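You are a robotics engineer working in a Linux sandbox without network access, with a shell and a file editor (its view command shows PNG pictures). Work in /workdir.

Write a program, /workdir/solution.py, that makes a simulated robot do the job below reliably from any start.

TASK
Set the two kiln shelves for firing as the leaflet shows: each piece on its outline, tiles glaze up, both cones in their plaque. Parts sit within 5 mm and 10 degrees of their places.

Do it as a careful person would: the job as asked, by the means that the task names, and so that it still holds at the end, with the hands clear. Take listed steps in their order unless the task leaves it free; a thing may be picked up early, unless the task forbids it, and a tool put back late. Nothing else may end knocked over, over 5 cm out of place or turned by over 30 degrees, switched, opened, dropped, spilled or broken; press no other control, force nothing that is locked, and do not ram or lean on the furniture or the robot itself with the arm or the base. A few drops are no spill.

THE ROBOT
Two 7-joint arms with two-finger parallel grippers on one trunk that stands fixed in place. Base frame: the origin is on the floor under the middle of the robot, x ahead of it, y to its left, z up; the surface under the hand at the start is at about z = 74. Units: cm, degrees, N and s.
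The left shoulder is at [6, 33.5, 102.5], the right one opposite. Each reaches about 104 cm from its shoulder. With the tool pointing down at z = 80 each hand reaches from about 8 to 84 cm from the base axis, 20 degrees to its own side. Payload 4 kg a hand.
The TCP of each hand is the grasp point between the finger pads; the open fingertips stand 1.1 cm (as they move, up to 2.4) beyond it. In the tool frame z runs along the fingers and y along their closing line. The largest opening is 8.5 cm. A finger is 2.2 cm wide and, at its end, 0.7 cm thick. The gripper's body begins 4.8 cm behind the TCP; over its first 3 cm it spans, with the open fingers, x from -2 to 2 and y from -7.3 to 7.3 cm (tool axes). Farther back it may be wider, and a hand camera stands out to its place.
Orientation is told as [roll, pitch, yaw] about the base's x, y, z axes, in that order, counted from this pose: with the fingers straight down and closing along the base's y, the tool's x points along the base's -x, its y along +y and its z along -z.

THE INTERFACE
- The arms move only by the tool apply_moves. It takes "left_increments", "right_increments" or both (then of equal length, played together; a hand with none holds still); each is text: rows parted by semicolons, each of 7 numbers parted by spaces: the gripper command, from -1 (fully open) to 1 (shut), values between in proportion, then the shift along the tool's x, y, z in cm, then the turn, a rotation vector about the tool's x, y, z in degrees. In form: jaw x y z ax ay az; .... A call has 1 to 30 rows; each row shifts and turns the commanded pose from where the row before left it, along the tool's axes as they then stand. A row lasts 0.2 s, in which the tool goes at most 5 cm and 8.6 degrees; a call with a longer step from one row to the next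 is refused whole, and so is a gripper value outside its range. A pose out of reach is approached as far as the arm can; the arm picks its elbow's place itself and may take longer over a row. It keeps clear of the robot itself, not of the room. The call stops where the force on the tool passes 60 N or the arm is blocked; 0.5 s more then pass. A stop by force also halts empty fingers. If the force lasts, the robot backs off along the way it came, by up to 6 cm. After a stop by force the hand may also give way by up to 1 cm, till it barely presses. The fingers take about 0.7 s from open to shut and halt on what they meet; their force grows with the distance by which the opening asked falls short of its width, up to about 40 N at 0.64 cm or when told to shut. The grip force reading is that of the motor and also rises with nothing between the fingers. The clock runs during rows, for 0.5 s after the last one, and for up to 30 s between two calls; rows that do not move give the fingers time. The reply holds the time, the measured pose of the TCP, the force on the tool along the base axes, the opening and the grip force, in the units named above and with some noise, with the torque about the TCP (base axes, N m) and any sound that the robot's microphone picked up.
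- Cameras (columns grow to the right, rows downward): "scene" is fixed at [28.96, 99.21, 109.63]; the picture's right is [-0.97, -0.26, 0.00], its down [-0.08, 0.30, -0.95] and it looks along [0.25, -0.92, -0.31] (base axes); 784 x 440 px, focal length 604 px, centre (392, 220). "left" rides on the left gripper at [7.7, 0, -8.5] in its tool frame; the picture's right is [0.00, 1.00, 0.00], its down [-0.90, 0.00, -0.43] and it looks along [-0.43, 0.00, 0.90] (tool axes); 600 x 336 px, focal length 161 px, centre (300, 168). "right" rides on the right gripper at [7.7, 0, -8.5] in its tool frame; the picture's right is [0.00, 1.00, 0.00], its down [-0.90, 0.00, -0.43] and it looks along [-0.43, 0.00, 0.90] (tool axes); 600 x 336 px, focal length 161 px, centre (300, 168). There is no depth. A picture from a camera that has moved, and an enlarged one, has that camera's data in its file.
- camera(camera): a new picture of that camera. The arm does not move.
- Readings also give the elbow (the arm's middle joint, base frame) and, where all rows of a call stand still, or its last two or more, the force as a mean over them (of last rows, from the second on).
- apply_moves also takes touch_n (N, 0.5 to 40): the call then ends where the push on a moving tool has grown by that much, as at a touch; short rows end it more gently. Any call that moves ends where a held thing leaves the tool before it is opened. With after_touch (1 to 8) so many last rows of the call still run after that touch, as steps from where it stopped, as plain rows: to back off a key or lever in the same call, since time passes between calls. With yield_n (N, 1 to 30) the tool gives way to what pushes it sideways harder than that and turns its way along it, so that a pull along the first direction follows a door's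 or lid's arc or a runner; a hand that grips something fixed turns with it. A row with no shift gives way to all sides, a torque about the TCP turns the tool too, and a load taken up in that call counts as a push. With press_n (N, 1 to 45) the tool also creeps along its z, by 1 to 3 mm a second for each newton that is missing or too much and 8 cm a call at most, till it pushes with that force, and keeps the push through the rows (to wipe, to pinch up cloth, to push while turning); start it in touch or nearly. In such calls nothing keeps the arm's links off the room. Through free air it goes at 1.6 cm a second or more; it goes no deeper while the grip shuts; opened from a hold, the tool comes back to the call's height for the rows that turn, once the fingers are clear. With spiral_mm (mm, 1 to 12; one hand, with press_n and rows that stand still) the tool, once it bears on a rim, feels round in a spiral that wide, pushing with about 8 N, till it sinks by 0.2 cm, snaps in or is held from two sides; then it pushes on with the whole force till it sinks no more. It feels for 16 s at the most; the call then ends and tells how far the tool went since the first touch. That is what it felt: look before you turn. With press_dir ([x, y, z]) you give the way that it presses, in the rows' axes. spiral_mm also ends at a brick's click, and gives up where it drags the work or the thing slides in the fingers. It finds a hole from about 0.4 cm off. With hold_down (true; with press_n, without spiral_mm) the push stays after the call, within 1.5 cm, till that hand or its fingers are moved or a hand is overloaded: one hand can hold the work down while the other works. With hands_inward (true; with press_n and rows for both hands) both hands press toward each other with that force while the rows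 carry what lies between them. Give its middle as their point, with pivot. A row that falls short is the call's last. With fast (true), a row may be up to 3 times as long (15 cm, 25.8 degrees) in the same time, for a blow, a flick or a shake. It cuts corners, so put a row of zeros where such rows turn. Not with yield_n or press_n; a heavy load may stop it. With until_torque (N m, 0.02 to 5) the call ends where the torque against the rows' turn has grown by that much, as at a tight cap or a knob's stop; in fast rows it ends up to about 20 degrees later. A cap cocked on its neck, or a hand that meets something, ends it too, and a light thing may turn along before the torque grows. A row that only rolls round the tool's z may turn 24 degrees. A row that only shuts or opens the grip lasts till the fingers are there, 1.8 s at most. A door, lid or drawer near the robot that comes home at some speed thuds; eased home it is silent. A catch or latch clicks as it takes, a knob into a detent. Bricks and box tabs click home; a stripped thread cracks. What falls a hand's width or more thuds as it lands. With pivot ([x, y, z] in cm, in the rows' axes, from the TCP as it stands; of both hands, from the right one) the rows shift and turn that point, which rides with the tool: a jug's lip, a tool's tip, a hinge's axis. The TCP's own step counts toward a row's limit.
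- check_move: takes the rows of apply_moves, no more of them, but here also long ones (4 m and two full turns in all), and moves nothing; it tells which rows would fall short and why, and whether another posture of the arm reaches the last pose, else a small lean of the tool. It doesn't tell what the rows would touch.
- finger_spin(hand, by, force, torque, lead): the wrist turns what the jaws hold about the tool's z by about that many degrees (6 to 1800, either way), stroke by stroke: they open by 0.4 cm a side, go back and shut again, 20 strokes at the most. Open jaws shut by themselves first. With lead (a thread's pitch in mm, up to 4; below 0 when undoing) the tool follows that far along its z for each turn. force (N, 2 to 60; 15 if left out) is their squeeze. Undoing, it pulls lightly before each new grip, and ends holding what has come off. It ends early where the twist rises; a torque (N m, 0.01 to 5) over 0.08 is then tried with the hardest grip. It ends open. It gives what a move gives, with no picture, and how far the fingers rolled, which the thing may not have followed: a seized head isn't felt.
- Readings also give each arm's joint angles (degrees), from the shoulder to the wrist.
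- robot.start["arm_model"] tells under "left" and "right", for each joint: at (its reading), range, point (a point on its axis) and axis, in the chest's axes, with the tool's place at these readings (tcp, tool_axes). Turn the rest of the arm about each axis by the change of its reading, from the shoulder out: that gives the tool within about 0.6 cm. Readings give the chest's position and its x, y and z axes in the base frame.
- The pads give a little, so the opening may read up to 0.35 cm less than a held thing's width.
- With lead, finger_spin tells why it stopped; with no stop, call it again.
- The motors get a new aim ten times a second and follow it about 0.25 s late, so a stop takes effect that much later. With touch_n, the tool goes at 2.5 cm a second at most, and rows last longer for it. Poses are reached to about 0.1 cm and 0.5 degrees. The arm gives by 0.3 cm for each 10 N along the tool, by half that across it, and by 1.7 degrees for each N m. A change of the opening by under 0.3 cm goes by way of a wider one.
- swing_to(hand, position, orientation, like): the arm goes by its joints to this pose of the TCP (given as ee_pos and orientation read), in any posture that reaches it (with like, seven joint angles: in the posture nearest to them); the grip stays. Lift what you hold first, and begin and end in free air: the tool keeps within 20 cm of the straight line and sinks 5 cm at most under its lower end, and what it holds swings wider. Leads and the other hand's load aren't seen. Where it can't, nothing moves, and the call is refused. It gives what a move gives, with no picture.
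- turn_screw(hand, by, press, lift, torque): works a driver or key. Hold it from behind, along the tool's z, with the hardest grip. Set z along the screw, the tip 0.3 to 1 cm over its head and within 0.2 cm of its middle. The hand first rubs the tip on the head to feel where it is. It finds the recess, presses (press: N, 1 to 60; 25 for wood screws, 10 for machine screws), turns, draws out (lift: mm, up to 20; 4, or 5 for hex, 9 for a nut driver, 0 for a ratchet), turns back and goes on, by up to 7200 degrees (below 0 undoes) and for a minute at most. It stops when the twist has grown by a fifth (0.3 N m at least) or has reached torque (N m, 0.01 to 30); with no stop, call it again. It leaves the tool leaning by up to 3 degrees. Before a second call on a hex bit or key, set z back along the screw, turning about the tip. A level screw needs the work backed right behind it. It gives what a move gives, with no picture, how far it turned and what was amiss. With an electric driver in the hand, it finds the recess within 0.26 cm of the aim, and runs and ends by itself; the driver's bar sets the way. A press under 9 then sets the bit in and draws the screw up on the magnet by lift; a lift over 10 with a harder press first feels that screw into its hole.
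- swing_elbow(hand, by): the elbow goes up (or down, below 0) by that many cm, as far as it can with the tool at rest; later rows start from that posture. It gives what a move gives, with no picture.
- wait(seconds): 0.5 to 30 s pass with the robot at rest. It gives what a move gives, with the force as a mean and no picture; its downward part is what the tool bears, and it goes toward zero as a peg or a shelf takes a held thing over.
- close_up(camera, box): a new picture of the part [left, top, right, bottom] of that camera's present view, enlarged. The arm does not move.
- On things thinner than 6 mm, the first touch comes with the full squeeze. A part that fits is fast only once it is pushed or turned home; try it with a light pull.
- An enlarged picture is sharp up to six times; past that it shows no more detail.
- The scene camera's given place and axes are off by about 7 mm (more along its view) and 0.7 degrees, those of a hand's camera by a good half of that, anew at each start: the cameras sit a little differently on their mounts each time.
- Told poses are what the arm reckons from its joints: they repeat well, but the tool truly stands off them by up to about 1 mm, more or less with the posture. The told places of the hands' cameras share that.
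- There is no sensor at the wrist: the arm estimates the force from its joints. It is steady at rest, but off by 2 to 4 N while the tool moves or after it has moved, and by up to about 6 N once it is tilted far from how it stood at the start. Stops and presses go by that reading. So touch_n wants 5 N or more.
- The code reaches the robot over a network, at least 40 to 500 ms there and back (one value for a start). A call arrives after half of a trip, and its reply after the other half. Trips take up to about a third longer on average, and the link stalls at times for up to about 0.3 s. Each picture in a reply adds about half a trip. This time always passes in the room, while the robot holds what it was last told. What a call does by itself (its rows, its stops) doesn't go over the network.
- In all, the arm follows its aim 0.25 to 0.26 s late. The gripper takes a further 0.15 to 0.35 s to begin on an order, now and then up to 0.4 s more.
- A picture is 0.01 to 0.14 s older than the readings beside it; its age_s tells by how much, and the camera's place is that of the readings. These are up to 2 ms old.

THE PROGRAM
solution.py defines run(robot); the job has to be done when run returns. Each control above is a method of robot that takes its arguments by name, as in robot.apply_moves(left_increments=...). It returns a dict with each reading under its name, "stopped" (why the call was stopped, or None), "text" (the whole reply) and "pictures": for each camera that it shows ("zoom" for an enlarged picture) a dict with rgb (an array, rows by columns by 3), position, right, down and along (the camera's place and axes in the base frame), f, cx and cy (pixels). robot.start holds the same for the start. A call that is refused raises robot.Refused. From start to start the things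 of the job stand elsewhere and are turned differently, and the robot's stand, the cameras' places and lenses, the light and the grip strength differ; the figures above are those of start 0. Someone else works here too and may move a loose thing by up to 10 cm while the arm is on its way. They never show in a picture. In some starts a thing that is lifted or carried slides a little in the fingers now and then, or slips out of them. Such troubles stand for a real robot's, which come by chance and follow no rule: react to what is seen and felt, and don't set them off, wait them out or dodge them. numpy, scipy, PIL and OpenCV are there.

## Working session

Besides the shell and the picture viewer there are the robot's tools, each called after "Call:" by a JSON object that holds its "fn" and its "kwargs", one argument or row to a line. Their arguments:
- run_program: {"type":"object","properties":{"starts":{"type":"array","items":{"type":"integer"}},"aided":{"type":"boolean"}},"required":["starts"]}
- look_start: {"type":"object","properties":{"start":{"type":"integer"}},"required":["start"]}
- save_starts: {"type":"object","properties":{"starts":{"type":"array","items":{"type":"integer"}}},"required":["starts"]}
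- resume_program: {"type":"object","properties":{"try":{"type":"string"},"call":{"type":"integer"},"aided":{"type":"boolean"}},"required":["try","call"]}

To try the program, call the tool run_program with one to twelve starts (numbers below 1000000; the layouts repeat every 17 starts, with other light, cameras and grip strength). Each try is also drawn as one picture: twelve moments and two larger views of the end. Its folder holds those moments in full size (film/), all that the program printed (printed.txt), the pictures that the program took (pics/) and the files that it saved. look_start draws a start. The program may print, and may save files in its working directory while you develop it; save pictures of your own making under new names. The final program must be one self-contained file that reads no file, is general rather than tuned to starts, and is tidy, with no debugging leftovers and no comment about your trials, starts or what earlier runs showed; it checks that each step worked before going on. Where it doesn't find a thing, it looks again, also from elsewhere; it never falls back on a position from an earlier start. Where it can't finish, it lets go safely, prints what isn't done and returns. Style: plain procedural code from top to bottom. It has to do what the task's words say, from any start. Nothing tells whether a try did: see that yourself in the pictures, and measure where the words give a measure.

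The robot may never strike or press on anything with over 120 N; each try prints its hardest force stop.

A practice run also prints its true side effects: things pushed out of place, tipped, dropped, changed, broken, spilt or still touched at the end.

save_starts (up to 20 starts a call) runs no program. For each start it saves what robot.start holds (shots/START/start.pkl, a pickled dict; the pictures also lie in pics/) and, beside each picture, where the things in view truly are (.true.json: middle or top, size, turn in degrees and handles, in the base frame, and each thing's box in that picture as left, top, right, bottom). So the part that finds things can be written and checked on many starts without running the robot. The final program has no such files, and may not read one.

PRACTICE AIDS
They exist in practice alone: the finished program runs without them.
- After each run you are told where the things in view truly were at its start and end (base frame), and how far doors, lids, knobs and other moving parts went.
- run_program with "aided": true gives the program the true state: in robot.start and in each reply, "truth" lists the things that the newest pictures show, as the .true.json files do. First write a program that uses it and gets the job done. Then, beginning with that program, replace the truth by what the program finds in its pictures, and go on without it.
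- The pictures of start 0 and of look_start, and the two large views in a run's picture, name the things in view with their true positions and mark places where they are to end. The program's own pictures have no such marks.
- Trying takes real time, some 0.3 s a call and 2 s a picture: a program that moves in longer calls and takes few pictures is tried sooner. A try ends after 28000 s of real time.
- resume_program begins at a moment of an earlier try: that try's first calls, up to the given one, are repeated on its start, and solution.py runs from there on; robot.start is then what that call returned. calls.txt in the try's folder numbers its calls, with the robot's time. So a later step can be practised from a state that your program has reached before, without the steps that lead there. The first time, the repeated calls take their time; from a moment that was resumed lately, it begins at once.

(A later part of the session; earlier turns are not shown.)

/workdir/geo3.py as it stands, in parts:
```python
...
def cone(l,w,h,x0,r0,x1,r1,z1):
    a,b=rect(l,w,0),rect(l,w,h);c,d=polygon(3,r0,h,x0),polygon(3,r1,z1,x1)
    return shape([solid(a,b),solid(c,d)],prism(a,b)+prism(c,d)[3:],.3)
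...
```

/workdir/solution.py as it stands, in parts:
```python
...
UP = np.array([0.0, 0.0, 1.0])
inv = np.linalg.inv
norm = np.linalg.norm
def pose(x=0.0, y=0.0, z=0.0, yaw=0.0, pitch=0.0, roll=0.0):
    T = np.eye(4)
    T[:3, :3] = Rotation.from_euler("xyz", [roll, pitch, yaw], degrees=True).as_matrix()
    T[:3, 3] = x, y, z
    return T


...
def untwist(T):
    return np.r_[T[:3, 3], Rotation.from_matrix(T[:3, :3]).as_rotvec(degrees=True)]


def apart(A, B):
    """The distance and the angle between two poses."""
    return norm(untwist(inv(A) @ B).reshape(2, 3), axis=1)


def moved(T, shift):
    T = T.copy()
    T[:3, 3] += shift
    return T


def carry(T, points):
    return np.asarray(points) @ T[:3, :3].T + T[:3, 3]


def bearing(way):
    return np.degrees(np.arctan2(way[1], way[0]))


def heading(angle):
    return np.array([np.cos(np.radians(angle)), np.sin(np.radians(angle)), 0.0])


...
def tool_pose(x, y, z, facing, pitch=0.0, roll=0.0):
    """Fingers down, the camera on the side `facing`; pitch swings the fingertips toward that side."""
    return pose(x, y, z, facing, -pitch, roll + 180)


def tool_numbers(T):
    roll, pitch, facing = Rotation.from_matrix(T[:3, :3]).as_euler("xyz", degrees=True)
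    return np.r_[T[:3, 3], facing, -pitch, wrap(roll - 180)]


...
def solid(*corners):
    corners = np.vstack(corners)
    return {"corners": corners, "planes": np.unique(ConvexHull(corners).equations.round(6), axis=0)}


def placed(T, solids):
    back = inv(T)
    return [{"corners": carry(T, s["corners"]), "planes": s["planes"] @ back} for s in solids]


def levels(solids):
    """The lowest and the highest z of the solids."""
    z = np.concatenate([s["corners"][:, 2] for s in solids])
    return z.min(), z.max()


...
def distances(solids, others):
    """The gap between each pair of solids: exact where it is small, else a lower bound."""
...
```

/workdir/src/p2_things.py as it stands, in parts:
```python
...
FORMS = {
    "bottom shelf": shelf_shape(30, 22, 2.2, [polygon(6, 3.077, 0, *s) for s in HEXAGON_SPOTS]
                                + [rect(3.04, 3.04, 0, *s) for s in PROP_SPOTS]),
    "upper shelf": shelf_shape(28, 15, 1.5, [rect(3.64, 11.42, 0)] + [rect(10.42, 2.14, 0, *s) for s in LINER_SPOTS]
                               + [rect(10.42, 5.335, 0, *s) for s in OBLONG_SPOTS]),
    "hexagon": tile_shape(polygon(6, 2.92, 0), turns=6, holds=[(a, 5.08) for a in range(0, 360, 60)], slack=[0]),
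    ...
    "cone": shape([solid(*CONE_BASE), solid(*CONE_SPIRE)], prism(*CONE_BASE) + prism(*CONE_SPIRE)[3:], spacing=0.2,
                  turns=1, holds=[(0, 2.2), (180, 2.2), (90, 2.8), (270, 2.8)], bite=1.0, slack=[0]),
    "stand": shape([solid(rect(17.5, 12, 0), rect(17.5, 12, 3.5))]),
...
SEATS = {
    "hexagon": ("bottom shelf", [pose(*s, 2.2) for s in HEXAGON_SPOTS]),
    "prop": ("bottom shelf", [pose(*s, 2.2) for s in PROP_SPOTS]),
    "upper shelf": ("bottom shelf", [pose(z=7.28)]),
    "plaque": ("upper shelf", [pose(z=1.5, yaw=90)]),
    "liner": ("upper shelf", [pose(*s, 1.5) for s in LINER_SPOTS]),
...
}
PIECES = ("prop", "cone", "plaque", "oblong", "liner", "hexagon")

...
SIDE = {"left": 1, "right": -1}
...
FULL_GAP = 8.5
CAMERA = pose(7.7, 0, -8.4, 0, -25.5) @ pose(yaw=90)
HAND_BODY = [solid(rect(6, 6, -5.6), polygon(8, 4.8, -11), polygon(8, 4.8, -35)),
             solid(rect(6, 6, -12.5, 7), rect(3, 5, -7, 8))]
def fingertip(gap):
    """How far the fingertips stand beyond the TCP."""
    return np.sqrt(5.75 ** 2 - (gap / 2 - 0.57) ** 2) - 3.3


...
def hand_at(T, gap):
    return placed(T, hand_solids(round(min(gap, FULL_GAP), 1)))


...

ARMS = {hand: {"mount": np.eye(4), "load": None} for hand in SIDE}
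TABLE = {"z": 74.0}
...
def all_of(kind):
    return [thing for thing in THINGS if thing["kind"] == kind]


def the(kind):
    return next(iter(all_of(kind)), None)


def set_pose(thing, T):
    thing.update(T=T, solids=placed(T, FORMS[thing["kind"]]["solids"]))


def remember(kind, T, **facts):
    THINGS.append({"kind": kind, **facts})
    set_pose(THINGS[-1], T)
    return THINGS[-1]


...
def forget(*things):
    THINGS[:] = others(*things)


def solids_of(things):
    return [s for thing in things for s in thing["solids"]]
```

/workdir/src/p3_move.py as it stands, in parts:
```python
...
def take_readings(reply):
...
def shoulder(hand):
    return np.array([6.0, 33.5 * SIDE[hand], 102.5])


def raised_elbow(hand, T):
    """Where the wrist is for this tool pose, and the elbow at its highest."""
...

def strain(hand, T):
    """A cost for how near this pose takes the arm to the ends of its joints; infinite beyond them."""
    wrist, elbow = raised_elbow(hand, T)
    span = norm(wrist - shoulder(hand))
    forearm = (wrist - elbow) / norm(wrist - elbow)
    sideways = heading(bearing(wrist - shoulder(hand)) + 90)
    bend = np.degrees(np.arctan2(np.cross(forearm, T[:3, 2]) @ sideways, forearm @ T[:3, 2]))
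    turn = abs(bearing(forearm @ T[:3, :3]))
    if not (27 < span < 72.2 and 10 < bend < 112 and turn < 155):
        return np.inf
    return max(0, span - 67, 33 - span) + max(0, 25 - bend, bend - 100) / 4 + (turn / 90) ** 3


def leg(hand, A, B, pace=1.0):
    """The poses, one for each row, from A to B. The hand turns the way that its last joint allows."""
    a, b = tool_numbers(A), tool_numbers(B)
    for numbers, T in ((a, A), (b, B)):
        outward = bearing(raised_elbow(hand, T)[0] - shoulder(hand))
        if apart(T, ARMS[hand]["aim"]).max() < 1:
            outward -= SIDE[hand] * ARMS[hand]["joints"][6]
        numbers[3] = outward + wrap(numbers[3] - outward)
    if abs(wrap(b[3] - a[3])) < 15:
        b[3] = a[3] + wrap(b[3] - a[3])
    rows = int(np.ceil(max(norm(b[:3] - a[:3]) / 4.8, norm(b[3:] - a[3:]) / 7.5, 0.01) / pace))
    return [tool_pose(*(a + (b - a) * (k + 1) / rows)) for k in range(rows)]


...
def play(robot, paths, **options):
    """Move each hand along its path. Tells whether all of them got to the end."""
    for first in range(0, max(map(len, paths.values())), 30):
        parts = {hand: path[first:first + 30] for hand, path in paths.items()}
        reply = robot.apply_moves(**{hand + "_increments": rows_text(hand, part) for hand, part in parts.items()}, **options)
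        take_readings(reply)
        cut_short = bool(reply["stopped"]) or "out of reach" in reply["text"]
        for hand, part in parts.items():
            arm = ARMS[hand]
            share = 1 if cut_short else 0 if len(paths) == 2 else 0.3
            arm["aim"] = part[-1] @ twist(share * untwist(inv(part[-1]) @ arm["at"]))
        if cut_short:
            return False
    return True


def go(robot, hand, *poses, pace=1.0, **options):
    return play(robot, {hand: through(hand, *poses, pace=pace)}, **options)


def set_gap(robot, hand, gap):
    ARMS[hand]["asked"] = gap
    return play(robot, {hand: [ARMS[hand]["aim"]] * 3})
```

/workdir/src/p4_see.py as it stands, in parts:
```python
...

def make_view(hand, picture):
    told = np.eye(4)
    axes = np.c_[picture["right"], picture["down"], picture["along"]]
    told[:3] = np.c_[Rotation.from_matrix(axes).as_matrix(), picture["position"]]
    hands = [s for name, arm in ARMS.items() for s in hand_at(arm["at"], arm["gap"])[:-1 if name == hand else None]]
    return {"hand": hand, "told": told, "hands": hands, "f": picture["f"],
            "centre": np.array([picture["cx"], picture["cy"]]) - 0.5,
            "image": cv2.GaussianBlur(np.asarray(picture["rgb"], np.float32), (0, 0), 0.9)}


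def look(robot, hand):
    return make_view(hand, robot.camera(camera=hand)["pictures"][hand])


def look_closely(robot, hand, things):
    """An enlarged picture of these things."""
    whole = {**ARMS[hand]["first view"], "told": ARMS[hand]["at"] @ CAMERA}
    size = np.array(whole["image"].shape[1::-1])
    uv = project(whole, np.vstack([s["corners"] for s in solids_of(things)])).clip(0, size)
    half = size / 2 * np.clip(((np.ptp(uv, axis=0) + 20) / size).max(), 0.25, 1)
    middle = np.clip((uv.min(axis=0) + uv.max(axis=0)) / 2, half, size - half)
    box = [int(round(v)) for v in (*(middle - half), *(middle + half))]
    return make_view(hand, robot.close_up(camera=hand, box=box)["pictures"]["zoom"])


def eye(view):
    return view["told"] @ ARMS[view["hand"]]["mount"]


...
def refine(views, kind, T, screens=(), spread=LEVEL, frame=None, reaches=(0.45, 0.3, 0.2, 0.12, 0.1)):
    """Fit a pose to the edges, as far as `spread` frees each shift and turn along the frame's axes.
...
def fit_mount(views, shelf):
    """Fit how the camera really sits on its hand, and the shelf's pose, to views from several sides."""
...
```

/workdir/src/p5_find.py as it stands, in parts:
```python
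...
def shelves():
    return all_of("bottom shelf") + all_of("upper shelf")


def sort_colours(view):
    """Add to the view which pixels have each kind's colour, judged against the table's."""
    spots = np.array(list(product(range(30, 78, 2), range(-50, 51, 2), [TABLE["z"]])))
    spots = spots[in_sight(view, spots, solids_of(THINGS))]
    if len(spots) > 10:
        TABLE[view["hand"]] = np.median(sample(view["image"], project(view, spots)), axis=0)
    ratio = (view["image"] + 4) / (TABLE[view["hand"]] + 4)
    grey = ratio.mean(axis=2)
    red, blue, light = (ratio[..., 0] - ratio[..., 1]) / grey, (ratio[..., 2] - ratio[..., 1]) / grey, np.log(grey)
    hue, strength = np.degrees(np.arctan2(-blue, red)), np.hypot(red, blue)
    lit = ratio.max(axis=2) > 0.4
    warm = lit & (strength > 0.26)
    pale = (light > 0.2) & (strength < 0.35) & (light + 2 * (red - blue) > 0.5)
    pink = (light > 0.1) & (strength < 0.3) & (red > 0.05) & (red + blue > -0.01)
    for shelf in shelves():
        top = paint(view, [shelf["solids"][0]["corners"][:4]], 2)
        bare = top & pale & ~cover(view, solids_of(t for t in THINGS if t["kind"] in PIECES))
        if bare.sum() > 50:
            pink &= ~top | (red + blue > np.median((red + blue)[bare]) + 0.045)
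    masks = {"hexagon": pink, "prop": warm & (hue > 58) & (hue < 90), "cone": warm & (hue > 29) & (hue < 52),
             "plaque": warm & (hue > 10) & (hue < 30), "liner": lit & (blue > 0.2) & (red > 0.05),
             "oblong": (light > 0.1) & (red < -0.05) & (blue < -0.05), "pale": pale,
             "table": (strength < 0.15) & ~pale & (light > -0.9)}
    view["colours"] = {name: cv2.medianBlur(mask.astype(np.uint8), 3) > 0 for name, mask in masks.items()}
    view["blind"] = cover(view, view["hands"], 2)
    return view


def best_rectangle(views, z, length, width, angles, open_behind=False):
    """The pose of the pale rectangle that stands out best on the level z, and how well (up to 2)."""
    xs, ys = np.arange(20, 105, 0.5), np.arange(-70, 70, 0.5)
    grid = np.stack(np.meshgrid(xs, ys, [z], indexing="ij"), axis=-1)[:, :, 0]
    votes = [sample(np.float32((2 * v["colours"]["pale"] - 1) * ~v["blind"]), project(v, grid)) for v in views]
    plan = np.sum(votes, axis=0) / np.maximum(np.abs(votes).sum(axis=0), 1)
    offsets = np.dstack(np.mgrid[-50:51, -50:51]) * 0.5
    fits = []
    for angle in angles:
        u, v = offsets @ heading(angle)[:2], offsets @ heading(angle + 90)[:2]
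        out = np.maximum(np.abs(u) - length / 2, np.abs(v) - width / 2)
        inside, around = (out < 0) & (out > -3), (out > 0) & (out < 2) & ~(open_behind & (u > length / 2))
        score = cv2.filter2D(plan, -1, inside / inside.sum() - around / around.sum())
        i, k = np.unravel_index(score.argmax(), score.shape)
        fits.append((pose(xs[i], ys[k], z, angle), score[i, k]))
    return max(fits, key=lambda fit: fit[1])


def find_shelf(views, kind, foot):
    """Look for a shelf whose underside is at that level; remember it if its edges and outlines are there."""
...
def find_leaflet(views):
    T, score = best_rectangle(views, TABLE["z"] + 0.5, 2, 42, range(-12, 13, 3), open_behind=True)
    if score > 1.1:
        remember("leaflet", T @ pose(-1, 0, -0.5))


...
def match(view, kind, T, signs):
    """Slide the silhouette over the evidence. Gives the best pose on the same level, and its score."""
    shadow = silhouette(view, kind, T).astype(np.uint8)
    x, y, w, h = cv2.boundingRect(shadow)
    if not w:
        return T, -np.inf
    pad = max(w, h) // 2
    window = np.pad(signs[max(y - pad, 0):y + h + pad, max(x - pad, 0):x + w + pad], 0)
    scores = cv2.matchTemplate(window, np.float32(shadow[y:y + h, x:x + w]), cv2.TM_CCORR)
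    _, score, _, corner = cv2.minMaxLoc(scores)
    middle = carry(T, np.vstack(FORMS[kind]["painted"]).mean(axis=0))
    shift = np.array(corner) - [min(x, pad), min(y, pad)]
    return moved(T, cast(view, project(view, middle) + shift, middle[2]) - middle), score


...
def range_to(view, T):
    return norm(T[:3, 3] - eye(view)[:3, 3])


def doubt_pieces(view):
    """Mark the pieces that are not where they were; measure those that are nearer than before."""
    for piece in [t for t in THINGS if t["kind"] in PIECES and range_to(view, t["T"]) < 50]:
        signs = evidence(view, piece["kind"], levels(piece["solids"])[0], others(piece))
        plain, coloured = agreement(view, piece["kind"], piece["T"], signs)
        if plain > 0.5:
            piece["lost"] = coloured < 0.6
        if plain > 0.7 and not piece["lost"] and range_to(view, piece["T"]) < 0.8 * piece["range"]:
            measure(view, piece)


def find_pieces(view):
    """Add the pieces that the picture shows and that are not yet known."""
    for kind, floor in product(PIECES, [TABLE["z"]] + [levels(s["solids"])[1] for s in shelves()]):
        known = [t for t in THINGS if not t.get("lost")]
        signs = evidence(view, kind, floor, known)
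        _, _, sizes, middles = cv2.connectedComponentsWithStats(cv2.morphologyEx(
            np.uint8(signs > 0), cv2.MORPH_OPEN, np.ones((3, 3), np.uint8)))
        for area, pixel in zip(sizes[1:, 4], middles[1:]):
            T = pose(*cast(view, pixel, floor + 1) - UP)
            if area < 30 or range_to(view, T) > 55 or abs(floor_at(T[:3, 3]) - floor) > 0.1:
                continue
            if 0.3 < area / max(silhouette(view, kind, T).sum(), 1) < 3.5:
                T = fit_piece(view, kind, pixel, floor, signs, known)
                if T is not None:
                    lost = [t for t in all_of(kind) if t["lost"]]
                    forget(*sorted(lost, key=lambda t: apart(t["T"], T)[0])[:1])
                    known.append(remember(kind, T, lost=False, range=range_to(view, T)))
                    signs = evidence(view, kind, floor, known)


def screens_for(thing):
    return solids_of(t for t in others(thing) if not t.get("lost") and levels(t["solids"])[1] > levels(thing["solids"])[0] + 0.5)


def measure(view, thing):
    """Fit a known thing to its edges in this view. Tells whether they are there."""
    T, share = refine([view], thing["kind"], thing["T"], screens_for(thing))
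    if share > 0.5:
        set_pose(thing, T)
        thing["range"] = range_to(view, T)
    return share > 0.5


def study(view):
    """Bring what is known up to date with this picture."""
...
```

```bash
cd /workdir && python3 - <<'EOF'
s=open('src/p5_find.py').read()
s=s.replace("(hue > 29) & (hue < 52)","(hue > 27) & (hue < 52)").replace("strength > 0.26","strength > 0.24")
s=s.replace("""    xs, ys = np.arange(20, 105, 0.5), np.arange(-70, 70, 0.5)""","""    xs, ys = np.arange(68 if open_behind else 20, 98, 0.5), np.arange(-65, 65, 0.5)""")
s=s.replace("score = cv2.filter2D(plan, -1, inside / inside.sum() - around / around.sum())","score = cv2.filter2D(plan, -1, inside / inside.sum() - around / around.sum(), borderType=cv2.BORDER_CONSTANT)")
s=s.replace("""    window = np.pad(signs[max(y - pad, 0):y + h + pad, max(x - pad, 0):x + w + pad], 0)""","""    window = signs[max(y - pad, 0):y + h + pad, max(x - pad, 0):x + w + pad]""")
s=s.replace("""        if plain > 0.5:
            piece["lost"] = coloured < 0.6
""","""        if plain > 0.5:
            piece["lost"] = coloured < 0.5
""")
s=s.replace("""def measure(view, thing):
    \"\"\"Fit a known thing to its edges in this view. Tells whether they are there.\"\"\"
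    T, share = refine([view], thing["kind"], thing["T"], screens_for(thing))""","""def measure(view, thing, screens=()):
    \"\"\"Fit a known thing to its edges in this view. Tells whether they are there.\"\"\"
    T, share = refine([view], thing["kind"], thing["T"], [*screens, *screens_for(thing)])
    LOG.append(("measure " + thing["kind"], T[:3, 3].round(2), np.round([*apart(T, thing["T"]), share], 2)))""")
s=s.replace("remember(kind, T, lost=False, range=range_to(view, T))","remember(kind, T, range=range_to(view, T))")
s=s.replace('t.get("lost")','t["lost"]')
open('src/p5_find.py','w').write(s)

s=open('src/p2_things.py').read()
s=s.replace('''CAMERA = pose(7.7, 0, -8.4, 0, -25.5) @ pose(yaw=90)\n''','')
s=s.replace('''PIECES = ("prop", "cone", "plaque",''','''PIECES = ("prop", "plaque", "cone",''')
s=s.replace('''bite=1.0, slack''','''bite=1.05, slack''')
s=s.replace('''{"mount": np.eye(4), "load": None}''','''{"mount": np.eye(4), "load": [], "asked": FULL_GAP, "missed": []}''')
s=s.replace('''    thing.update(T=T, solids=placed(T, FORMS[thing["kind"]]["solids"]))
''','''    """A thing's bulk reaches down to the table: what is clear of it can be lowered there from above."""
    solids = placed(T, FORMS[thing["kind"]]["solids"])
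    bulk = [solid(s["corners"] + 0.1 * UP, s["corners"] * [1, 1, 0]) for s in solids]
    thing.update(T=T, solids=solids, bulk=bulk)
''')
s=s.replace('''{"kind": kind, **facts}''','''{"kind": kind, "lost": False, "seat": None, **facts}''')
open('src/p2_things.py','w').write(s)

s=open('src/p4_see.py').read()
a=s.index("def make_view");b=s.index("def look(")
s=s[:a]+'''def make_view(hand, picture):
    arm, told = ARMS[hand], np.eye(4)
    axes = np.c_[picture["right"], picture["down"], picture["along"]]
    told[:3] = np.c_[Rotation.from_matrix(axes).as_matrix(), picture["position"]]
    arm["at"] = told @ inv(arm.setdefault("camera", inv(arm["at"]) @ told))
    hands = [s for a in ARMS.values() for s in hand_at(a["at"], a["gap"])[:-1 if a is arm else None]]
    return {"hand": hand, "told": told, "hands": hands, "f": picture["f"],
            "centre": np.array([picture["cx"], picture["cy"]]) - 0.5,
            "image": cv2.GaussianBlur(np.asarray(picture["rgb"], np.float32), (0, 0), 0.9)}


'''+s[b:]
s=s.replace('''def look_closely(robot, hand, things):
    """An enlarged picture of these things."""''','''def look_closely(robot, hand, solids):
    """An enlarged picture of these solids."""''').replace('for s in solids_of(things)])).clip','for s in solids])).clip').replace('ARMS[hand]["at"] @ CAMERA','ARMS[hand]["at"] @ ARMS[hand]["camera"]')
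open('src/p4_see.py','w').write(s)

s=open('src/p3_move.py').read()
a=s.index("def strain");b=s.index("def leg(")
s=s[:a]+'''def strain(hand, T, leeway=0.0):
    """A cost for how near this pose takes the arm to the ends of its joints; infinite beyond them."""
    wrist, elbow = raised_elbow(hand, T)
    span = norm(wrist - shoulder(hand))
    forearm = (wrist - elbow) / norm(wrist - elbow)
    outward = heading(bearing(wrist - shoulder(hand)))
    inward = outward * forearm[2] - UP * (forearm @ outward)
    bend = np.degrees(np.arctan2(inward @ T[:3, 2], forearm @ T[:3, 2]))
    turn = abs(bearing(forearm @ T[:3, :3]))
    if not (27 - leeway < span < 72 + leeway / 2 and 8 - 10 * leeway < bend < 112 and turn < 155 + 5 * leeway):
        return np.inf
    if any(norm(wrist - missed) < 2 and turn > missed_turn - 10 for missed, missed_turn in ARMS[hand]["missed"]):
        return np.inf
    return max(0, span - 67, 33 - span) + max(0, 25 - bend, bend - 100) / 4 + (turn / 90) ** 3


'''+s[b:]
s=s.replace('''    if any(norm(wrist - missed) < 2 and turn > missed_turn - 10 for missed, missed_turn in ARMS[hand]["missed"]):
        return np.inf
''','''    if any(np.abs(T - missed).max() < 1 and np.abs(T - missed)[:3, :3].max() < 0.1 for missed in ARMS[hand]["missed"]):
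        return np.inf
''')
s=s.replace('''        cut_short = bool(reply["stopped"]) or "out of reach" in reply["text"]
''','''        cut_short = bool(reply["stopped"]) or "out of reach" in reply["text"]
''')
s=s.replace('''            share = 1 if cut_short''','''            if hand + " hand out of reach" in reply["text"]:
                arm["missed"].append(paths[hand][-1])
            share = 1 if cut_short''')
s+='''def gaps_to(solids, things):
    """How near the solids come to each of the things."""
    if not things:
        return np.zeros(0)
    gaps = distances(solids, [s for thing in things for s in thing["bulk"]]).min(axis=0)
    return np.minimum.reduceat(gaps, np.cumsum([0] + [len(thing["bulk"]) for thing in things[:-1]]))


def way_cost(hand, stops, gap):
    """A cost for going through these poses, which grows steeply when the way is tight or out of reach."""
    path = [T for A, B in zip(stops, stops[1:]) for T in leg(hand, A, B, 0.5)]
    effort = np.minimum([strain(hand, T, leeway=1) for T in path], 40).max()
    room = 1.5
    for T in path:
        body = hand_at(T, gap) + placed(T, ARMS[hand]["load"])
        room = min([room, *gaps_to(body, THINGS)])
        if room < 0.1:
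            break
    return effort + 100 * (1.5 - room) + 0.05 * len(path)


def travel(robot, hand, goal, gap=None):
    """Rise no higher than is needed to clear everything, cross over, and come down to the goal."""
    arm = ARMS[hand]
    start = arm["aim"]
    arm["asked"] = arm["asked"] if gap is None else gap
    middle = (start[:3, 3] + goal[:3, 3]) / 2
    easy = shoulder(hand) + 58 * heading(bearing(middle - shoulder(hand)))
    detours = [[], [(start, middle)], [(goal, middle)], [(start, easy), (goal, easy)]]
    lowest = max(goal[2, 3], min(start[2, 3], TABLE["z"] + 18))
    best, least = None, np.inf
    for rise, detour in product((0, 1.5, 3, 4.5, 6, 8, 11, 15), detours):
        if rise + 2 * len(detour) < least:
            spots = [(start, start[:3, 3]), *detour, (goal, goal[:3, 3])]
            stops = [moved(T, np.r_[spot[:2], lowest + rise] - T[:3, 3]) for T, spot in spots]
            if start[2, 3] > stops[0][2, 3]:
                stops[0] = start
            cost = rise + 2 * len(detour) + way_cost(hand, stops, max(arm["asked"], arm["gap"]))
            if cost < least:
                best, least = stops, cost
    return go(robot, hand, best[0], *best, goal, goal)


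def park(robot, hand):
    rest = tool_pose(34, 58 * SIDE[hand], TABLE["z"] + 24, 0)
    if apart(ARMS[hand]["aim"], rest)[0] > 2:
        travel(robot, hand, rest)


def take_turn(robot, hand):
    """Get the other hand out of the way, and this arm's elbow up."""
    park(robot, "left" if hand == "right" else "right")
    sag = raised_elbow(hand, ARMS[hand]["at"])[1][2] - ARMS[hand]["elbow"][2]
    if sag > 2:
        take_readings(robot.swing_elbow(hand=hand, by=float(sag)))


'''
open('src/p3_move.py','w').write(s)
EOF
cat > src/p6_plan.py <<'EOF'
# ---------------------------------------------------------------- choosing how to move a piece

HOVER = 6.5
RELEASE = 0.6


@lru_cache(None)
def grips(kind):
    """The ways to hold a piece: the tool's pose in its frame, the width held, and a cost."""
    form, found = FORMS[kind], []
    for (facing, width), pitch, offset in product(form["holds"], (0, 12, 22, 32, -12, -22, -32), form["slack"]):
        lean = np.sin(np.radians(pitch))
        tip = heading(facing) * (offset + 0.6 * lean) + (form["bite"] + 1.1 * abs(lean)) * UP
        cost = max(pitch / 8, -pitch / 5) + abs(offset) + 3 * (width - form["holds"][0][1])
        found.append({"G": tool_pose(*tip, facing, pitch) @ pose(z=-fingertip(width)), "width": width, "cost": cost})
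    return found


def all_turns(kind, T):
    turns = FORMS[kind]["turns"]
    return [T @ pose(yaw=360 * k / turns) for k in range(turns)]


def crowding(gaps, things):
    """A cost for these gaps, and the loose pieces that would first have to be moved away."""
    blockers = [thing for thing, gap in zip(things, gaps) if gap < 0.3]
    if any(thing["kind"] not in PIECES or thing["seat"] is not None for thing in blockers):
        return np.inf, []
    return 8 * np.max(1 - gaps[gaps >= 0.3], initial=0) + 30 * len(blockers), blockers


def room_at(piece, T, grip, opening, arriving):
    """The crowding of the hand, opened by that much, at the piece's pose T; if arriving, of the piece too."""
    body = placed(T, FORMS[piece["kind"]]["solids"])
    fingers = hand_at(T @ grip["G"], grip["width"] + opening)
    floor, lowest = levels(body)[0], levels(fingers)[0]
    if lowest < floor + 0.1:
        return np.inf, []
    things = [t for t in others(piece) if levels(t["solids"])[1] > floor + 0.3
              and not (t["kind"] == SEATS[piece["kind"]][0] and levels(t["solids"])[1] < lowest and floor > t["T"][2, 3] + 0.2)]
    return crowding(gaps_to(fingers + body * arriving, things), things)


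def arm_cost(hand, T):
    return (strain(hand, T) + strain(hand, moved(T, HOVER * UP))) / 2


def best_plan(pieces, goals):
    """The cheapest way for one hand to bring one of the pieces to one of the goals (pose, cost), or None."""
    kind, options = pieces[0]["kind"], []
    for (g, grip), hand in product(enumerate(grips(kind)), SIDE):
        puts = [(cost + arm_cost(hand, goal @ grip["G"]), k) for k, (goal, cost) in enumerate(goals)]
        for p, piece in enumerate(pieces):
            pick = piece["T"] @ grip["G"]
            way = apart(ARMS[hand]["aim"], moved(pick, HOVER * UP))
            cost = grip["cost"] + arm_cost(hand, pick) + min(way @ [0.3, 0.1], 2) + way[0] / 50
            options += [(cost + put + norm(goals[k][0][:3, 3] - pick[:3, 3]) / 20, hand, p, g, k) for put, k in puts]

    @lru_cache(None)
    def picking(p, g):
        rooms = [(*room_at(pieces[p], pieces[p]["T"], grips(kind)[g], o, False), o) for o in (1.4, RELEASE)]
        return min(rooms, key=lambda room: room[0] - 2 * room[2])

    @lru_cache(None)
    def putting(p, g, k):
        return room_at(pieces[p], goals[k][0], grips(kind)[g], RELEASE, True)

    best, least = None, np.inf
    for cost, hand, p, g, k in sorted(options):
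        if cost >= least:
            break
        (near, blockers, opening), (far, more) = picking(p, g), putting(p, g, k)
        if cost + near + far < least:
            least = cost + near + far
            best = {"hand": hand, "piece": pieces[p], "grip": grips(kind)[g], "opening": opening,
                    "goal": goals[k][0], "blockers": blockers + more, "cost": least}
    return best


def free_spots(piece, shunned=()):
    """Goals on the bare table that both hands reach, away from the shunned points."""
    radius = norm(np.vstack(FORMS[piece["kind"]]["painted"])[:, :2], axis=1).max()
    spots = np.array(list(product(range(34, 72, 3), range(-42, 43, 3), [TABLE["z"] + 0.5])))
    gaps = np.min([(spots @ s["planes"][:, :3].T + s["planes"][:, 3]).max(axis=1)
                   for thing in others(piece) for s in thing["bulk"]], axis=0) - radius
    costs = np.maximum(0, 7 - gaps) * 1.5 + np.maximum(0, np.max([norm(spots - shoulder(h), axis=1) for h in SIDE], axis=0) - 68) / 3
    costs += np.where(gaps > 2, 0, np.inf)
    for point in shunned:
        costs += np.maximum(0, 20 - norm((spots - point)[:, :2], axis=1)) * 2
    goals = []
    while len(goals) < 48 and costs.min() < np.inf:
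        spot = spots[costs.argmin()]
        goals += [(pose(*spot[:2], TABLE["z"], yaw), costs.min()) for yaw in range(0, 360, 30)]
        costs[norm(spots - spot, axis=1) < 12] = np.inf
    return goals


EOF
cat > src/p7_pieces.py <<'EOF'
# ---------------------------------------------------------------- looking over the table

def survey_views(robot, shift):
    """Pictures of the whole table, from places that differ by the shift."""
    for hand, side in SIDE.items():
        take_turn(robot, hand)
        for x, y, z, pitch in ((42, 13, 24, 0), (61, 13, 22, 25), (61, 42, 22, 25), (42, 42, 24, 0)):
            goal = tool_pose(x + shift / 2, side * (y - shift), TABLE["z"] + z - shift / 3, 3 * shift * side, pitch)
            travel(robot, hand, goal, FULL_GAP) if THINGS else go(robot, hand, goal)
            yield look(robot, hand)


def view_pose(hand, target, distance, turn, pitch):
    """The tool pose from which the camera, turned that far from outward, has the target well in view."""
    T = tool_pose(0, 0, 0, bearing(target - shoulder(hand)) + turn, pitch)
    return moved(T, target - carry(T @ ARMS[hand]["camera"], [0, -0.2 * distance, distance]))


def calibrate(robot, hand):
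    """Learn how the camera sits on the hand, from views of the nearest shelf from several sides."""
    shelf = min(shelves(), key=lambda s: norm(s["T"][:3, 3] - shoulder(hand)))
    take_turn(robot, hand)
    views = []
    for turn, pitch, distance in ((-95, 12, 25), (0, 20, 27), (0, 0, 21), (95, 12, 25)):
        goal = view_pose(hand, shelf["T"][:3, 3] + 2 * UP, distance, turn, pitch)
        if strain(hand, goal) < np.inf and travel(robot, hand, goal, FULL_GAP):
            views.append(look_closely(robot, hand, shelf["solids"]))
    if len(views) < 2:
        return False
    fit_mount(views, shelf)
    return refine(views, shelf["kind"], shelf["T"])[1] > 0.6


def survey(robot):
    """Find the shelves, the leaflet and the pieces, and calibrate both cameras."""
    for shift in (0, 8, -8):
        views = [sort_colours(view) for view in survey_views(robot, shift)]
        forget(*THINGS)
        find_shelf(views, "bottom shelf", TABLE["z"])
        find_shelf(views, "upper shelf", TABLE["z"] + 3.5)
        find_leaflet(views)
        if len(THINGS) == 3 and all(calibrate(robot, hand) for hand in ("right", "left")):
            TABLE["z"] = the("bottom shelf")["T"][2, 3]
            for view in views:
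                study(view)
            return True
    return False


def search(robot, kind, shift):
    """Look over the table again until a loose piece of that kind shows."""
    for view in survey_views(robot, shift):
        study(view)
        if loose(kind):
            return


# ---------------------------------------------------------------- picking and putting

def loose(kind):
    return [piece for piece in all_of(kind) if piece["seat"] is None and not piece["lost"]]


def taken(kind):
    return [piece["seat"] for piece in all_of(kind) if piece["seat"] is not None and not piece["lost"]]


def seat_poses(kind, seat):
    """The poses in which a piece sits right on that seat. The second cone leans the way of the first."""
    T = the(SEATS[kind][0])["T"] @ SEATS[kind][1][seat]
    if kind != "cone":
        return all_turns(kind, T)
    first = [cone for cone in all_of(kind) if cone["seat"] not in (None, seat) and not cone["lost"]]
    return [P for P in (T, T @ pose(yaw=180)) if all(P[:3, 0] @ cone["T"][:3, 0] > 0 for cone in first)]


def sits(piece, seat, distance, angle):
    errors = [apart(piece["T"], T) for T in seat_poses(piece["kind"], seat)]
    return any(e[0] < distance and e[1] < angle for e in errors)


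def holding(hand, grip):
    return -0.6 < ARMS[hand]["gap"] - grip["width"] < 0.4


def rise(robot, hand, by=HOVER):
    T = moved(ARMS[hand]["aim"], by * UP)
    return go(robot, hand, T, T)


def let_go(robot, hand, grip):
    ARMS[hand]["load"] = []
    set_gap(robot, hand, grip["width"] + RELEASE)
    rise(robot, hand)


def confirm(robot, hand, piece):
    """Look at a piece under the hand. Gives it, measured anew, or one like it that lies there; else None."""
    kind, spot = piece["kind"], piece["T"]
    view = study(look(robot, hand))
    there = [p for p in all_of(kind) if not p["lost"] and apart(p["T"], spot)[0] < 2]
    if there and kind == "cone":
        view = look_closely(robot, hand, placed(there[0]["T"] @ pose(z=1), FORMS["plaque"]["solids"]) + there[0]["solids"])
        fits = [refine([view], kind, there[0]["T"] @ pose(yaw=yaw), screens_for(there[0])) for yaw in (0, 90, 180, 270)]
        LOG.append(("cone turns", [round(f[1], 2) for f in fits]))
        set_pose(there[0], max(fits, key=lambda fit: fit[1])[0])
    if there and measure(view, there[0]):
        return there[0], view
    forget(*there, piece)
    return None, view


def pick(robot, plan, goals):
    """Look at the piece from close above and take it. Gives the plan by which it is held, or None."""
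    for _ in range(4):
        hand = plan["hand"]
        take_turn(robot, hand)
        hover = moved(plan["piece"]["T"] @ plan["grip"]["G"], HOVER * UP)
        if not travel(robot, hand, hover, plan["grip"]["width"] + 1.4):
            return None
        piece = confirm(robot, hand, plan["piece"])[0]
        plan = piece and best_plan([piece], goals)
        if not plan or plan["blockers"]:
            return None
        grip = plan["grip"]
        target = piece["T"] @ grip["G"]
        if plan["hand"] == hand and np.all(apart(moved(target, HOVER * UP), hover) < (1.5, 12)):
            break
    else:
        return None
    arm = ARMS[hand]
    arm["asked"] = grip["width"] + plan["opening"]
    over = moved(target, HOVER * UP)
    go(robot, hand, over, over, moved(target, 1.5 * UP), target, target, touch_n=10)
    if apart(arm["at"], target)[0] < 0.35:
        set_gap(robot, hand, grip["width"] - 1.2)
        if holding(hand, grip):
            forget(piece)
            arm["load"] = placed(inv(grip["G"]), FORMS[piece["kind"]]["solids"])
            return plan
    print(f"The {piece['kind']} was not where the fingers closed; looking again.")
    let_go(robot, hand, grip)
    return None


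def pose_in_hand(view, kind, G):
    """Where the held piece really is, given how it was last held; None if it is not seen in the fingers."""
    tips = ARMS[view["hand"]]["at"] @ pose(z=2)
    expected = ARMS[view["hand"]]["at"] @ inv(G)
    spread = (0.8, 0.15, 0.2, 2, 8, 3)
    T, share = refine([view], kind, expected, spread=spread, frame=tips)
    if share < 0.75:
        slides = product((-1.2, -0.6, 0, 0.6, 1.2), (0, 0.6), (-15, 0, 15))
        starts = [tips @ pose(x, 0, z, pitch=turn) @ inv(tips) @ expected for x, z, turn in slides]
        T, share = max([(T, share + 0.05)] + [refine([view], kind, S, spread=spread, frame=tips) for S in starts],
                       key=lambda fit: fit[1])
    LOG.append(("in hand " + kind, untwist(inv(tips) @ T @ inv(expected) @ tips).round(2), round(share, 2)))
    return T if share > 0.4 else None


def put(robot, plan, support):
    """Carry the held piece over its goal, see how it lies in the fingers, and set it down."""
    hand, kind, grip, goal = plan["hand"], plan["piece"]["kind"], plan["grip"], plan["goal"]
    arm, G, height = ARMS[hand], grip["G"], 2.0
    on_support = inv(support["T"]) @ goal if support else None
    arrived = travel(robot, hand, moved(goal @ G, height * UP))
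    for _ in range(4):
        if not (arrived and holding(hand, grip)):
            break
        load = placed(arm["at"], arm["load"])
        view = look_closely(robot, hand, load + support["solids"]) if kind == "cone" and support else look(robot, hand)
        T = pose_in_hand(view, kind, G)
        if T is not None:
            G = inv(T) @ arm["at"]
            arm["load"] = placed(inv(G), FORMS[kind]["solids"])
        if support:
            arrived = measure(view, support, placed(arm["at"], arm["load"]))
            goal = support["T"] @ on_support
        off = apart(moved(goal @ G, height * UP), arm["at"])
        if not arrived or np.all(off < ((0.1, 1.5) if kind == "cone" and support else (0.4, 4))):
            break
        height = 1.4 if kind == "cone" else height
        arrived = go(robot, hand, moved(goal @ G, height * UP), moved(goal @ G, height * UP))
    if not holding(hand, grip):
        print(f"The {kind} slipped out of the fingers; looking for it.")
        let_go(robot, hand, grip)
        study(look(robot, hand))
        return None
    if not arrived:
        return set_aside_held(robot, plan)
    over, target = moved(goal @ G, height * UP), goal @ G
    go(robot, hand, over, moved(target, 0.5 * UP), moved(target, 0.2 * UP), target, target, touch_n=8)
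    piece = remember(kind, pose(*arm["at"] @ inv(G)[:, 3][:] @ np.eye(4)[:, :3]) if False else goal, range=np.inf)
    let_go(robot, hand, grip)
    return piece


def set_aside_held(robot, plan):
    """Put what the hand holds down on the bare table."""
    hand, grip, piece = plan["hand"], plan["grip"], plan["piece"]
    goals = [(cost + arm_cost(hand, T @ grip["G"]) + room_at(piece, T, grip, RELEASE, True)[0], k, T)
             for k, (T, cost) in enumerate([*free_spots(piece), (piece["T"], 5)])]
    goal = min(goals)[2]
    travel(robot, hand, moved(goal @ grip["G"], 2 * UP))
    go(robot, hand, goal @ grip["G"], touch_n=8)
    let_go(robot, hand, grip)
    remember(piece["kind"], goal, range=np.inf)


def shift_aside(robot, piece, goals, depth=0):
    """Move a loose piece to one of these goals on the table."""
    plan = best_plan([piece], goals) if goals else None
    if plan and plan["blockers"] and depth < 2:
        blocker = plan["blockers"][0]
        return shift_aside(robot, blocker, free_spots(blocker, [piece["T"][:3, 3], plan["goal"][:3, 3]]), depth + 1)
    if not plan or plan["blockers"]:
        return False
    plan = pick(robot, plan, goals)
    piece = plan and put(robot, plan, None)
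    if piece:
        confirm(robot, plan["hand"], piece)
    return True


def relay(robot, pieces, goals):
    """Bring a piece that no hand can take straight to its seat to a spot from where one can."""
    for piece in pieces:
        spots = []
        for T, cost in free_spots(piece):
            onward = min(grip["cost"] + arm_cost(hand, T @ grip["G"]) + arm_cost(hand, goal @ grip["G"])
                         for grip, hand, (goal, _) in product(grips(piece["kind"]), SIDE, goals) if grip["cost"] < 3)
            spots += [(T, cost + onward)] * bool(onward < np.inf)
        if shift_aside(robot, piece, spots):
            return True
    return False


def fill_seat(robot, kind, seat):
    """One attempt at getting a piece onto this seat. Tells whether there was anything to try."""
    support, pieces = the(SEATS[kind][0]), loose(kind)
    goals = [(T, 0) for T in seat_poses(kind, seat)]
    pieces = [p for p in pieces if apart(p["T"], goals[0][0])[0] < 3] or pieces
    plan = best_plan(pieces, goals)
    if not plan:
        return relay(robot, pieces, goals)
    if plan["blockers"]:
        blocker = plan["blockers"][0]
        return shift_aside(robot, blocker, free_spots(blocker, [plan["piece"]["T"][:3, 3]]))
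    plan = pick(robot, plan, goals)
    piece = plan and put(robot, plan, support)
    if piece:
        piece, view = confirm(robot, plan["hand"], piece)
        if piece and measure(view, support):
            LOG.append(("seat", kind, seat, np.min([apart(piece["T"], T) for T in seat_poses(kind, seat)], axis=0).round(2)))
            if sits(piece, seat, 0.25, 4):
                piece["seat"] = seat
    return True


def fill(robot, kind):
    """Fill every seat of this kind. Tells whether that is done."""
    seats, searches = range(len(SEATS[kind][1])), 0
    for _ in range(4 * len(seats) + 8):
        empty = [seat for seat in seats if seat not in taken(kind)]
        if not empty:
            return True
        if not (loose(kind) and any(fill_seat(robot, kind, seat) for seat in empty)):
            if searches == 3:
                break
            search(robot, kind, (8, -8, 0)[searches])
            searches += 1
    return len(taken(kind)) == len(seats)


EOF
sed -i 's/    piece = remember(kind, pose(\*arm.*/    piece = remember(kind, goal, range=np.inf)/' src/p7_pieces.py
cat > src/p9_run.py <<'EOF'
def run(robot):
    take_readings(robot.start)
    for hand, arm in ARMS.items():
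        arm["aim"] = arm["at"]
        arm["first view"] = make_view(hand, robot.start["pictures"][hand])
    survey(robot)
    for kind in ("hexagon", "prop"):
        print(kind, fill(robot, kind))
EOF
cat > dev.py <<'EOF'


# ================= development wrapper
import pickle, time, traceback, copy
_out = open('log.txt', 'w')
def _p(*a):
    print(*a, file=_out); _out.flush()
class _Log:
    def append(self, x): _p('   ', *x)
LOG = _Log()
_N = [0]
class _Robot:
    def __init__(s, r): s.r = r; s.start = r.start; s.Refused = r.Refused
    def __getattr__(s, k):
        def f(**kw):
            _N[0] += 1
            if k in ('camera', 'close_up'):
                pickle.dump(dict(ARMS={h: {q: v for q, v in a.items() if q != 'first view'} for h, a in ARMS.items()}, TABLE=TABLE, hand=kw['camera'],
                                 THINGS=[{q: v for q, v in t.items() if q not in ('solids', 'bulk')} for t in THINGS]), open('st%03d.pkl' % _N[0], 'wb'))
            r = getattr(s.r, k)(**kw)
            extra = [l for l in r['text'].split('\n') if not l.startswith(('left_', 'right_', 'chest', 'clock')) and 'allow' not in l] if k not in ('camera', 'close_up') else ''
            hs = [h for h in SIDE if h + '_increments' in kw]
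            _p(_N[0], k, kw.get('camera', ''), r.get('clock', ''), *['%s n%d %s %s gap %.2f F%s j%s' % (h, kw[h + '_increments'].count(';') + 1, r[h + '_ee_pos'], r[h + '_orientation'], r[h + '_finger_gap'], r[h + '_contact_force'], [round(q) for q in r[h + '_joint angles']]) for h in hs], r['stopped'] or '', extra or '')
            if r.get('truth'): pickle.dump(r['truth'], open('tr%03d.pkl' % _N[0], 'wb'))
            return r
        return f
_print = print
def print(*a, **k):
    _print(*a, **k)
    if 'file' not in k: _print('>>>', *a, file=_out)
def _show():
    _p('THINGS', '; '.join('%s %s %d%s%s' % (t['kind'], t['T'][:3, 3].round(1), bearing(t['T'][:, 0]), ' LOST' * bool(t['lost']), '' if t['seat'] is None else ' s%d' % t['seat']) for t in THINGS))
def _trace(name, after=None):
    g = globals()[name]
    def f(*a, **k):
        t = time.process_time(); r = g(*a, **k)
        if after: after(r, a, time.process_time() - t)
        return r
    globals()[name] = f
_trace('best_plan', lambda r, a, t: _p('  plan %.2fs' % t, a[0][0]['kind'], len(a[0]), r and (r['hand'], r['piece']['T'][:3, 3].round(1).tolist(), tool_numbers(r['grip']['G']).round(1).tolist(), r['opening'], r['goal'][:3, 3].round(1).tolist(), round(r['cost'], 1), [b['kind'] for b in r['blockers']])))
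_trace('survey', lambda r, a, t: (_show(), _p('mounts', [untwist(m['mount']).round(2) for m in ARMS.values()], TABLE)))
_trace('fill', lambda r, a, t: _show())
_run = run
def run(robot):
    t = time.time()
    try: _run(_Robot(robot))
    finally:
        _show(); _p('real', time.time() - t, 'cpu', time.process_time())
EOF
cat > build.sh <<'EOF'
#!/bin/bash
# ./build.sh [final]
cd /workdir
if [ "$1" = final ]; then cat src/p*.py | grep -v '^ *LOG\.append' | python3 -c "import sys;print(sys.stdin.read().replace('LOG = []\n\n\n','').rstrip())" > solution.py
else cat src/p*.py dev.py $1 > solution.py; fi
python3 -m py_compile solution.py && wc -l solution.py
EOF
chmod +x build.sh; ./build.sh
```

```text
1216 solution.py
```

Call:
{"fn": "run_program", "kwargs": {
  "starts": [0]
}}

```text
start 0: the program ran to its end; ended at 354 s after 197 calls; force stops 0; side effects: none; picture: runs/012_start0/film.png
truly, at the start (base frame, cm): bottom shelf middle [58.0, -14.5, 75.1], turned -89.0 degrees; upper shelf middle [49.9, 23.0, 78.2], turned -67.0 degrees; small hexagon middle [40.5, -23.6, 74.5], turned -2.0 degrees; small hexagon middle [69.3, -55.6, 74.5], turned 91.0 degrees; small hexagon middle [75.9, -27.3, 74.5], turned -124.0 degrees; small hexagon middle [45.8, -35.8, 74.5], turned -137.0 degrees; small hexagon middle [44.0, -45.9, 74.5], turned 149.0 degrees; small hexagon middle [60.3, -41.5, 74.5], turned 56.0 degrees; small hexagon middle [70.8, -46.4, 74.5], turned 178.0 degrees; small hexagon middle [87.4, -44.4, 74.5], turned 101.0 degrees; shelf prop middle [68.7, -37.6, 76.5], turned 119.0 degrees; shelf prop middle [75.1, -0.7, 76.5], turned -137.0 degrees; shelf prop middle [74.5, -17.0, 76.5], turned -29.0 degrees; shelf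 prop middle [70.5, 6.8, 76.5], turned -159.0 degrees; small oblong middle [75.1, 46.4, 74.5], turned 95.0 degrees; short liner middle [80.7, 36.8, 74.5], turned -92.0 degrees
truly, at the end (base frame, cm): bottom shelf middle [58.0, -14.5, 75.1], turned -89.0 degrees; upper shelf middle [49.9, 23.0, 78.2], turned -67.0 degrees; small hexagon middle [57.8, -8.8, 76.7], turned 91.0 degrees; small hexagon middle [51.4, -20.6, 76.7], turned 150.0 degrees; small hexagon middle [64.5, -8.7, 76.7], turned -89.0 degrees; small hexagon middle [54.6, -14.6, 76.7], turned -90.0 degrees; small hexagon middle [58.0, -20.4, 76.7], turned -89.0 degrees; small hexagon middle [61.3, -14.5, 76.7], turned 91.0 degrees; small hexagon middle [51.1, -8.7, 76.7], turned 151.0 degrees; small hexagon middle [64.7, -20.2, 76.7], turned 91.0 degrees; shelf prop middle [52.3, -2.8, 78.7], turned 93.0 degrees; shelf prop middle [52.5, -26.4, 78.7], turned -178.0 degrees; shelf prop middle [63.4, -2.7, 78.7], turned 1.0 degrees; shelf prop middle [63.7, -26.3, 78.7], turned -179.0 degrees; small oblong middle [75.1, 46.4, 74.5], turned 95.0 degrees; short liner middle [80.7, 36.8, 74.5], turned -92.0 degrees
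hexagon True
prop True
```

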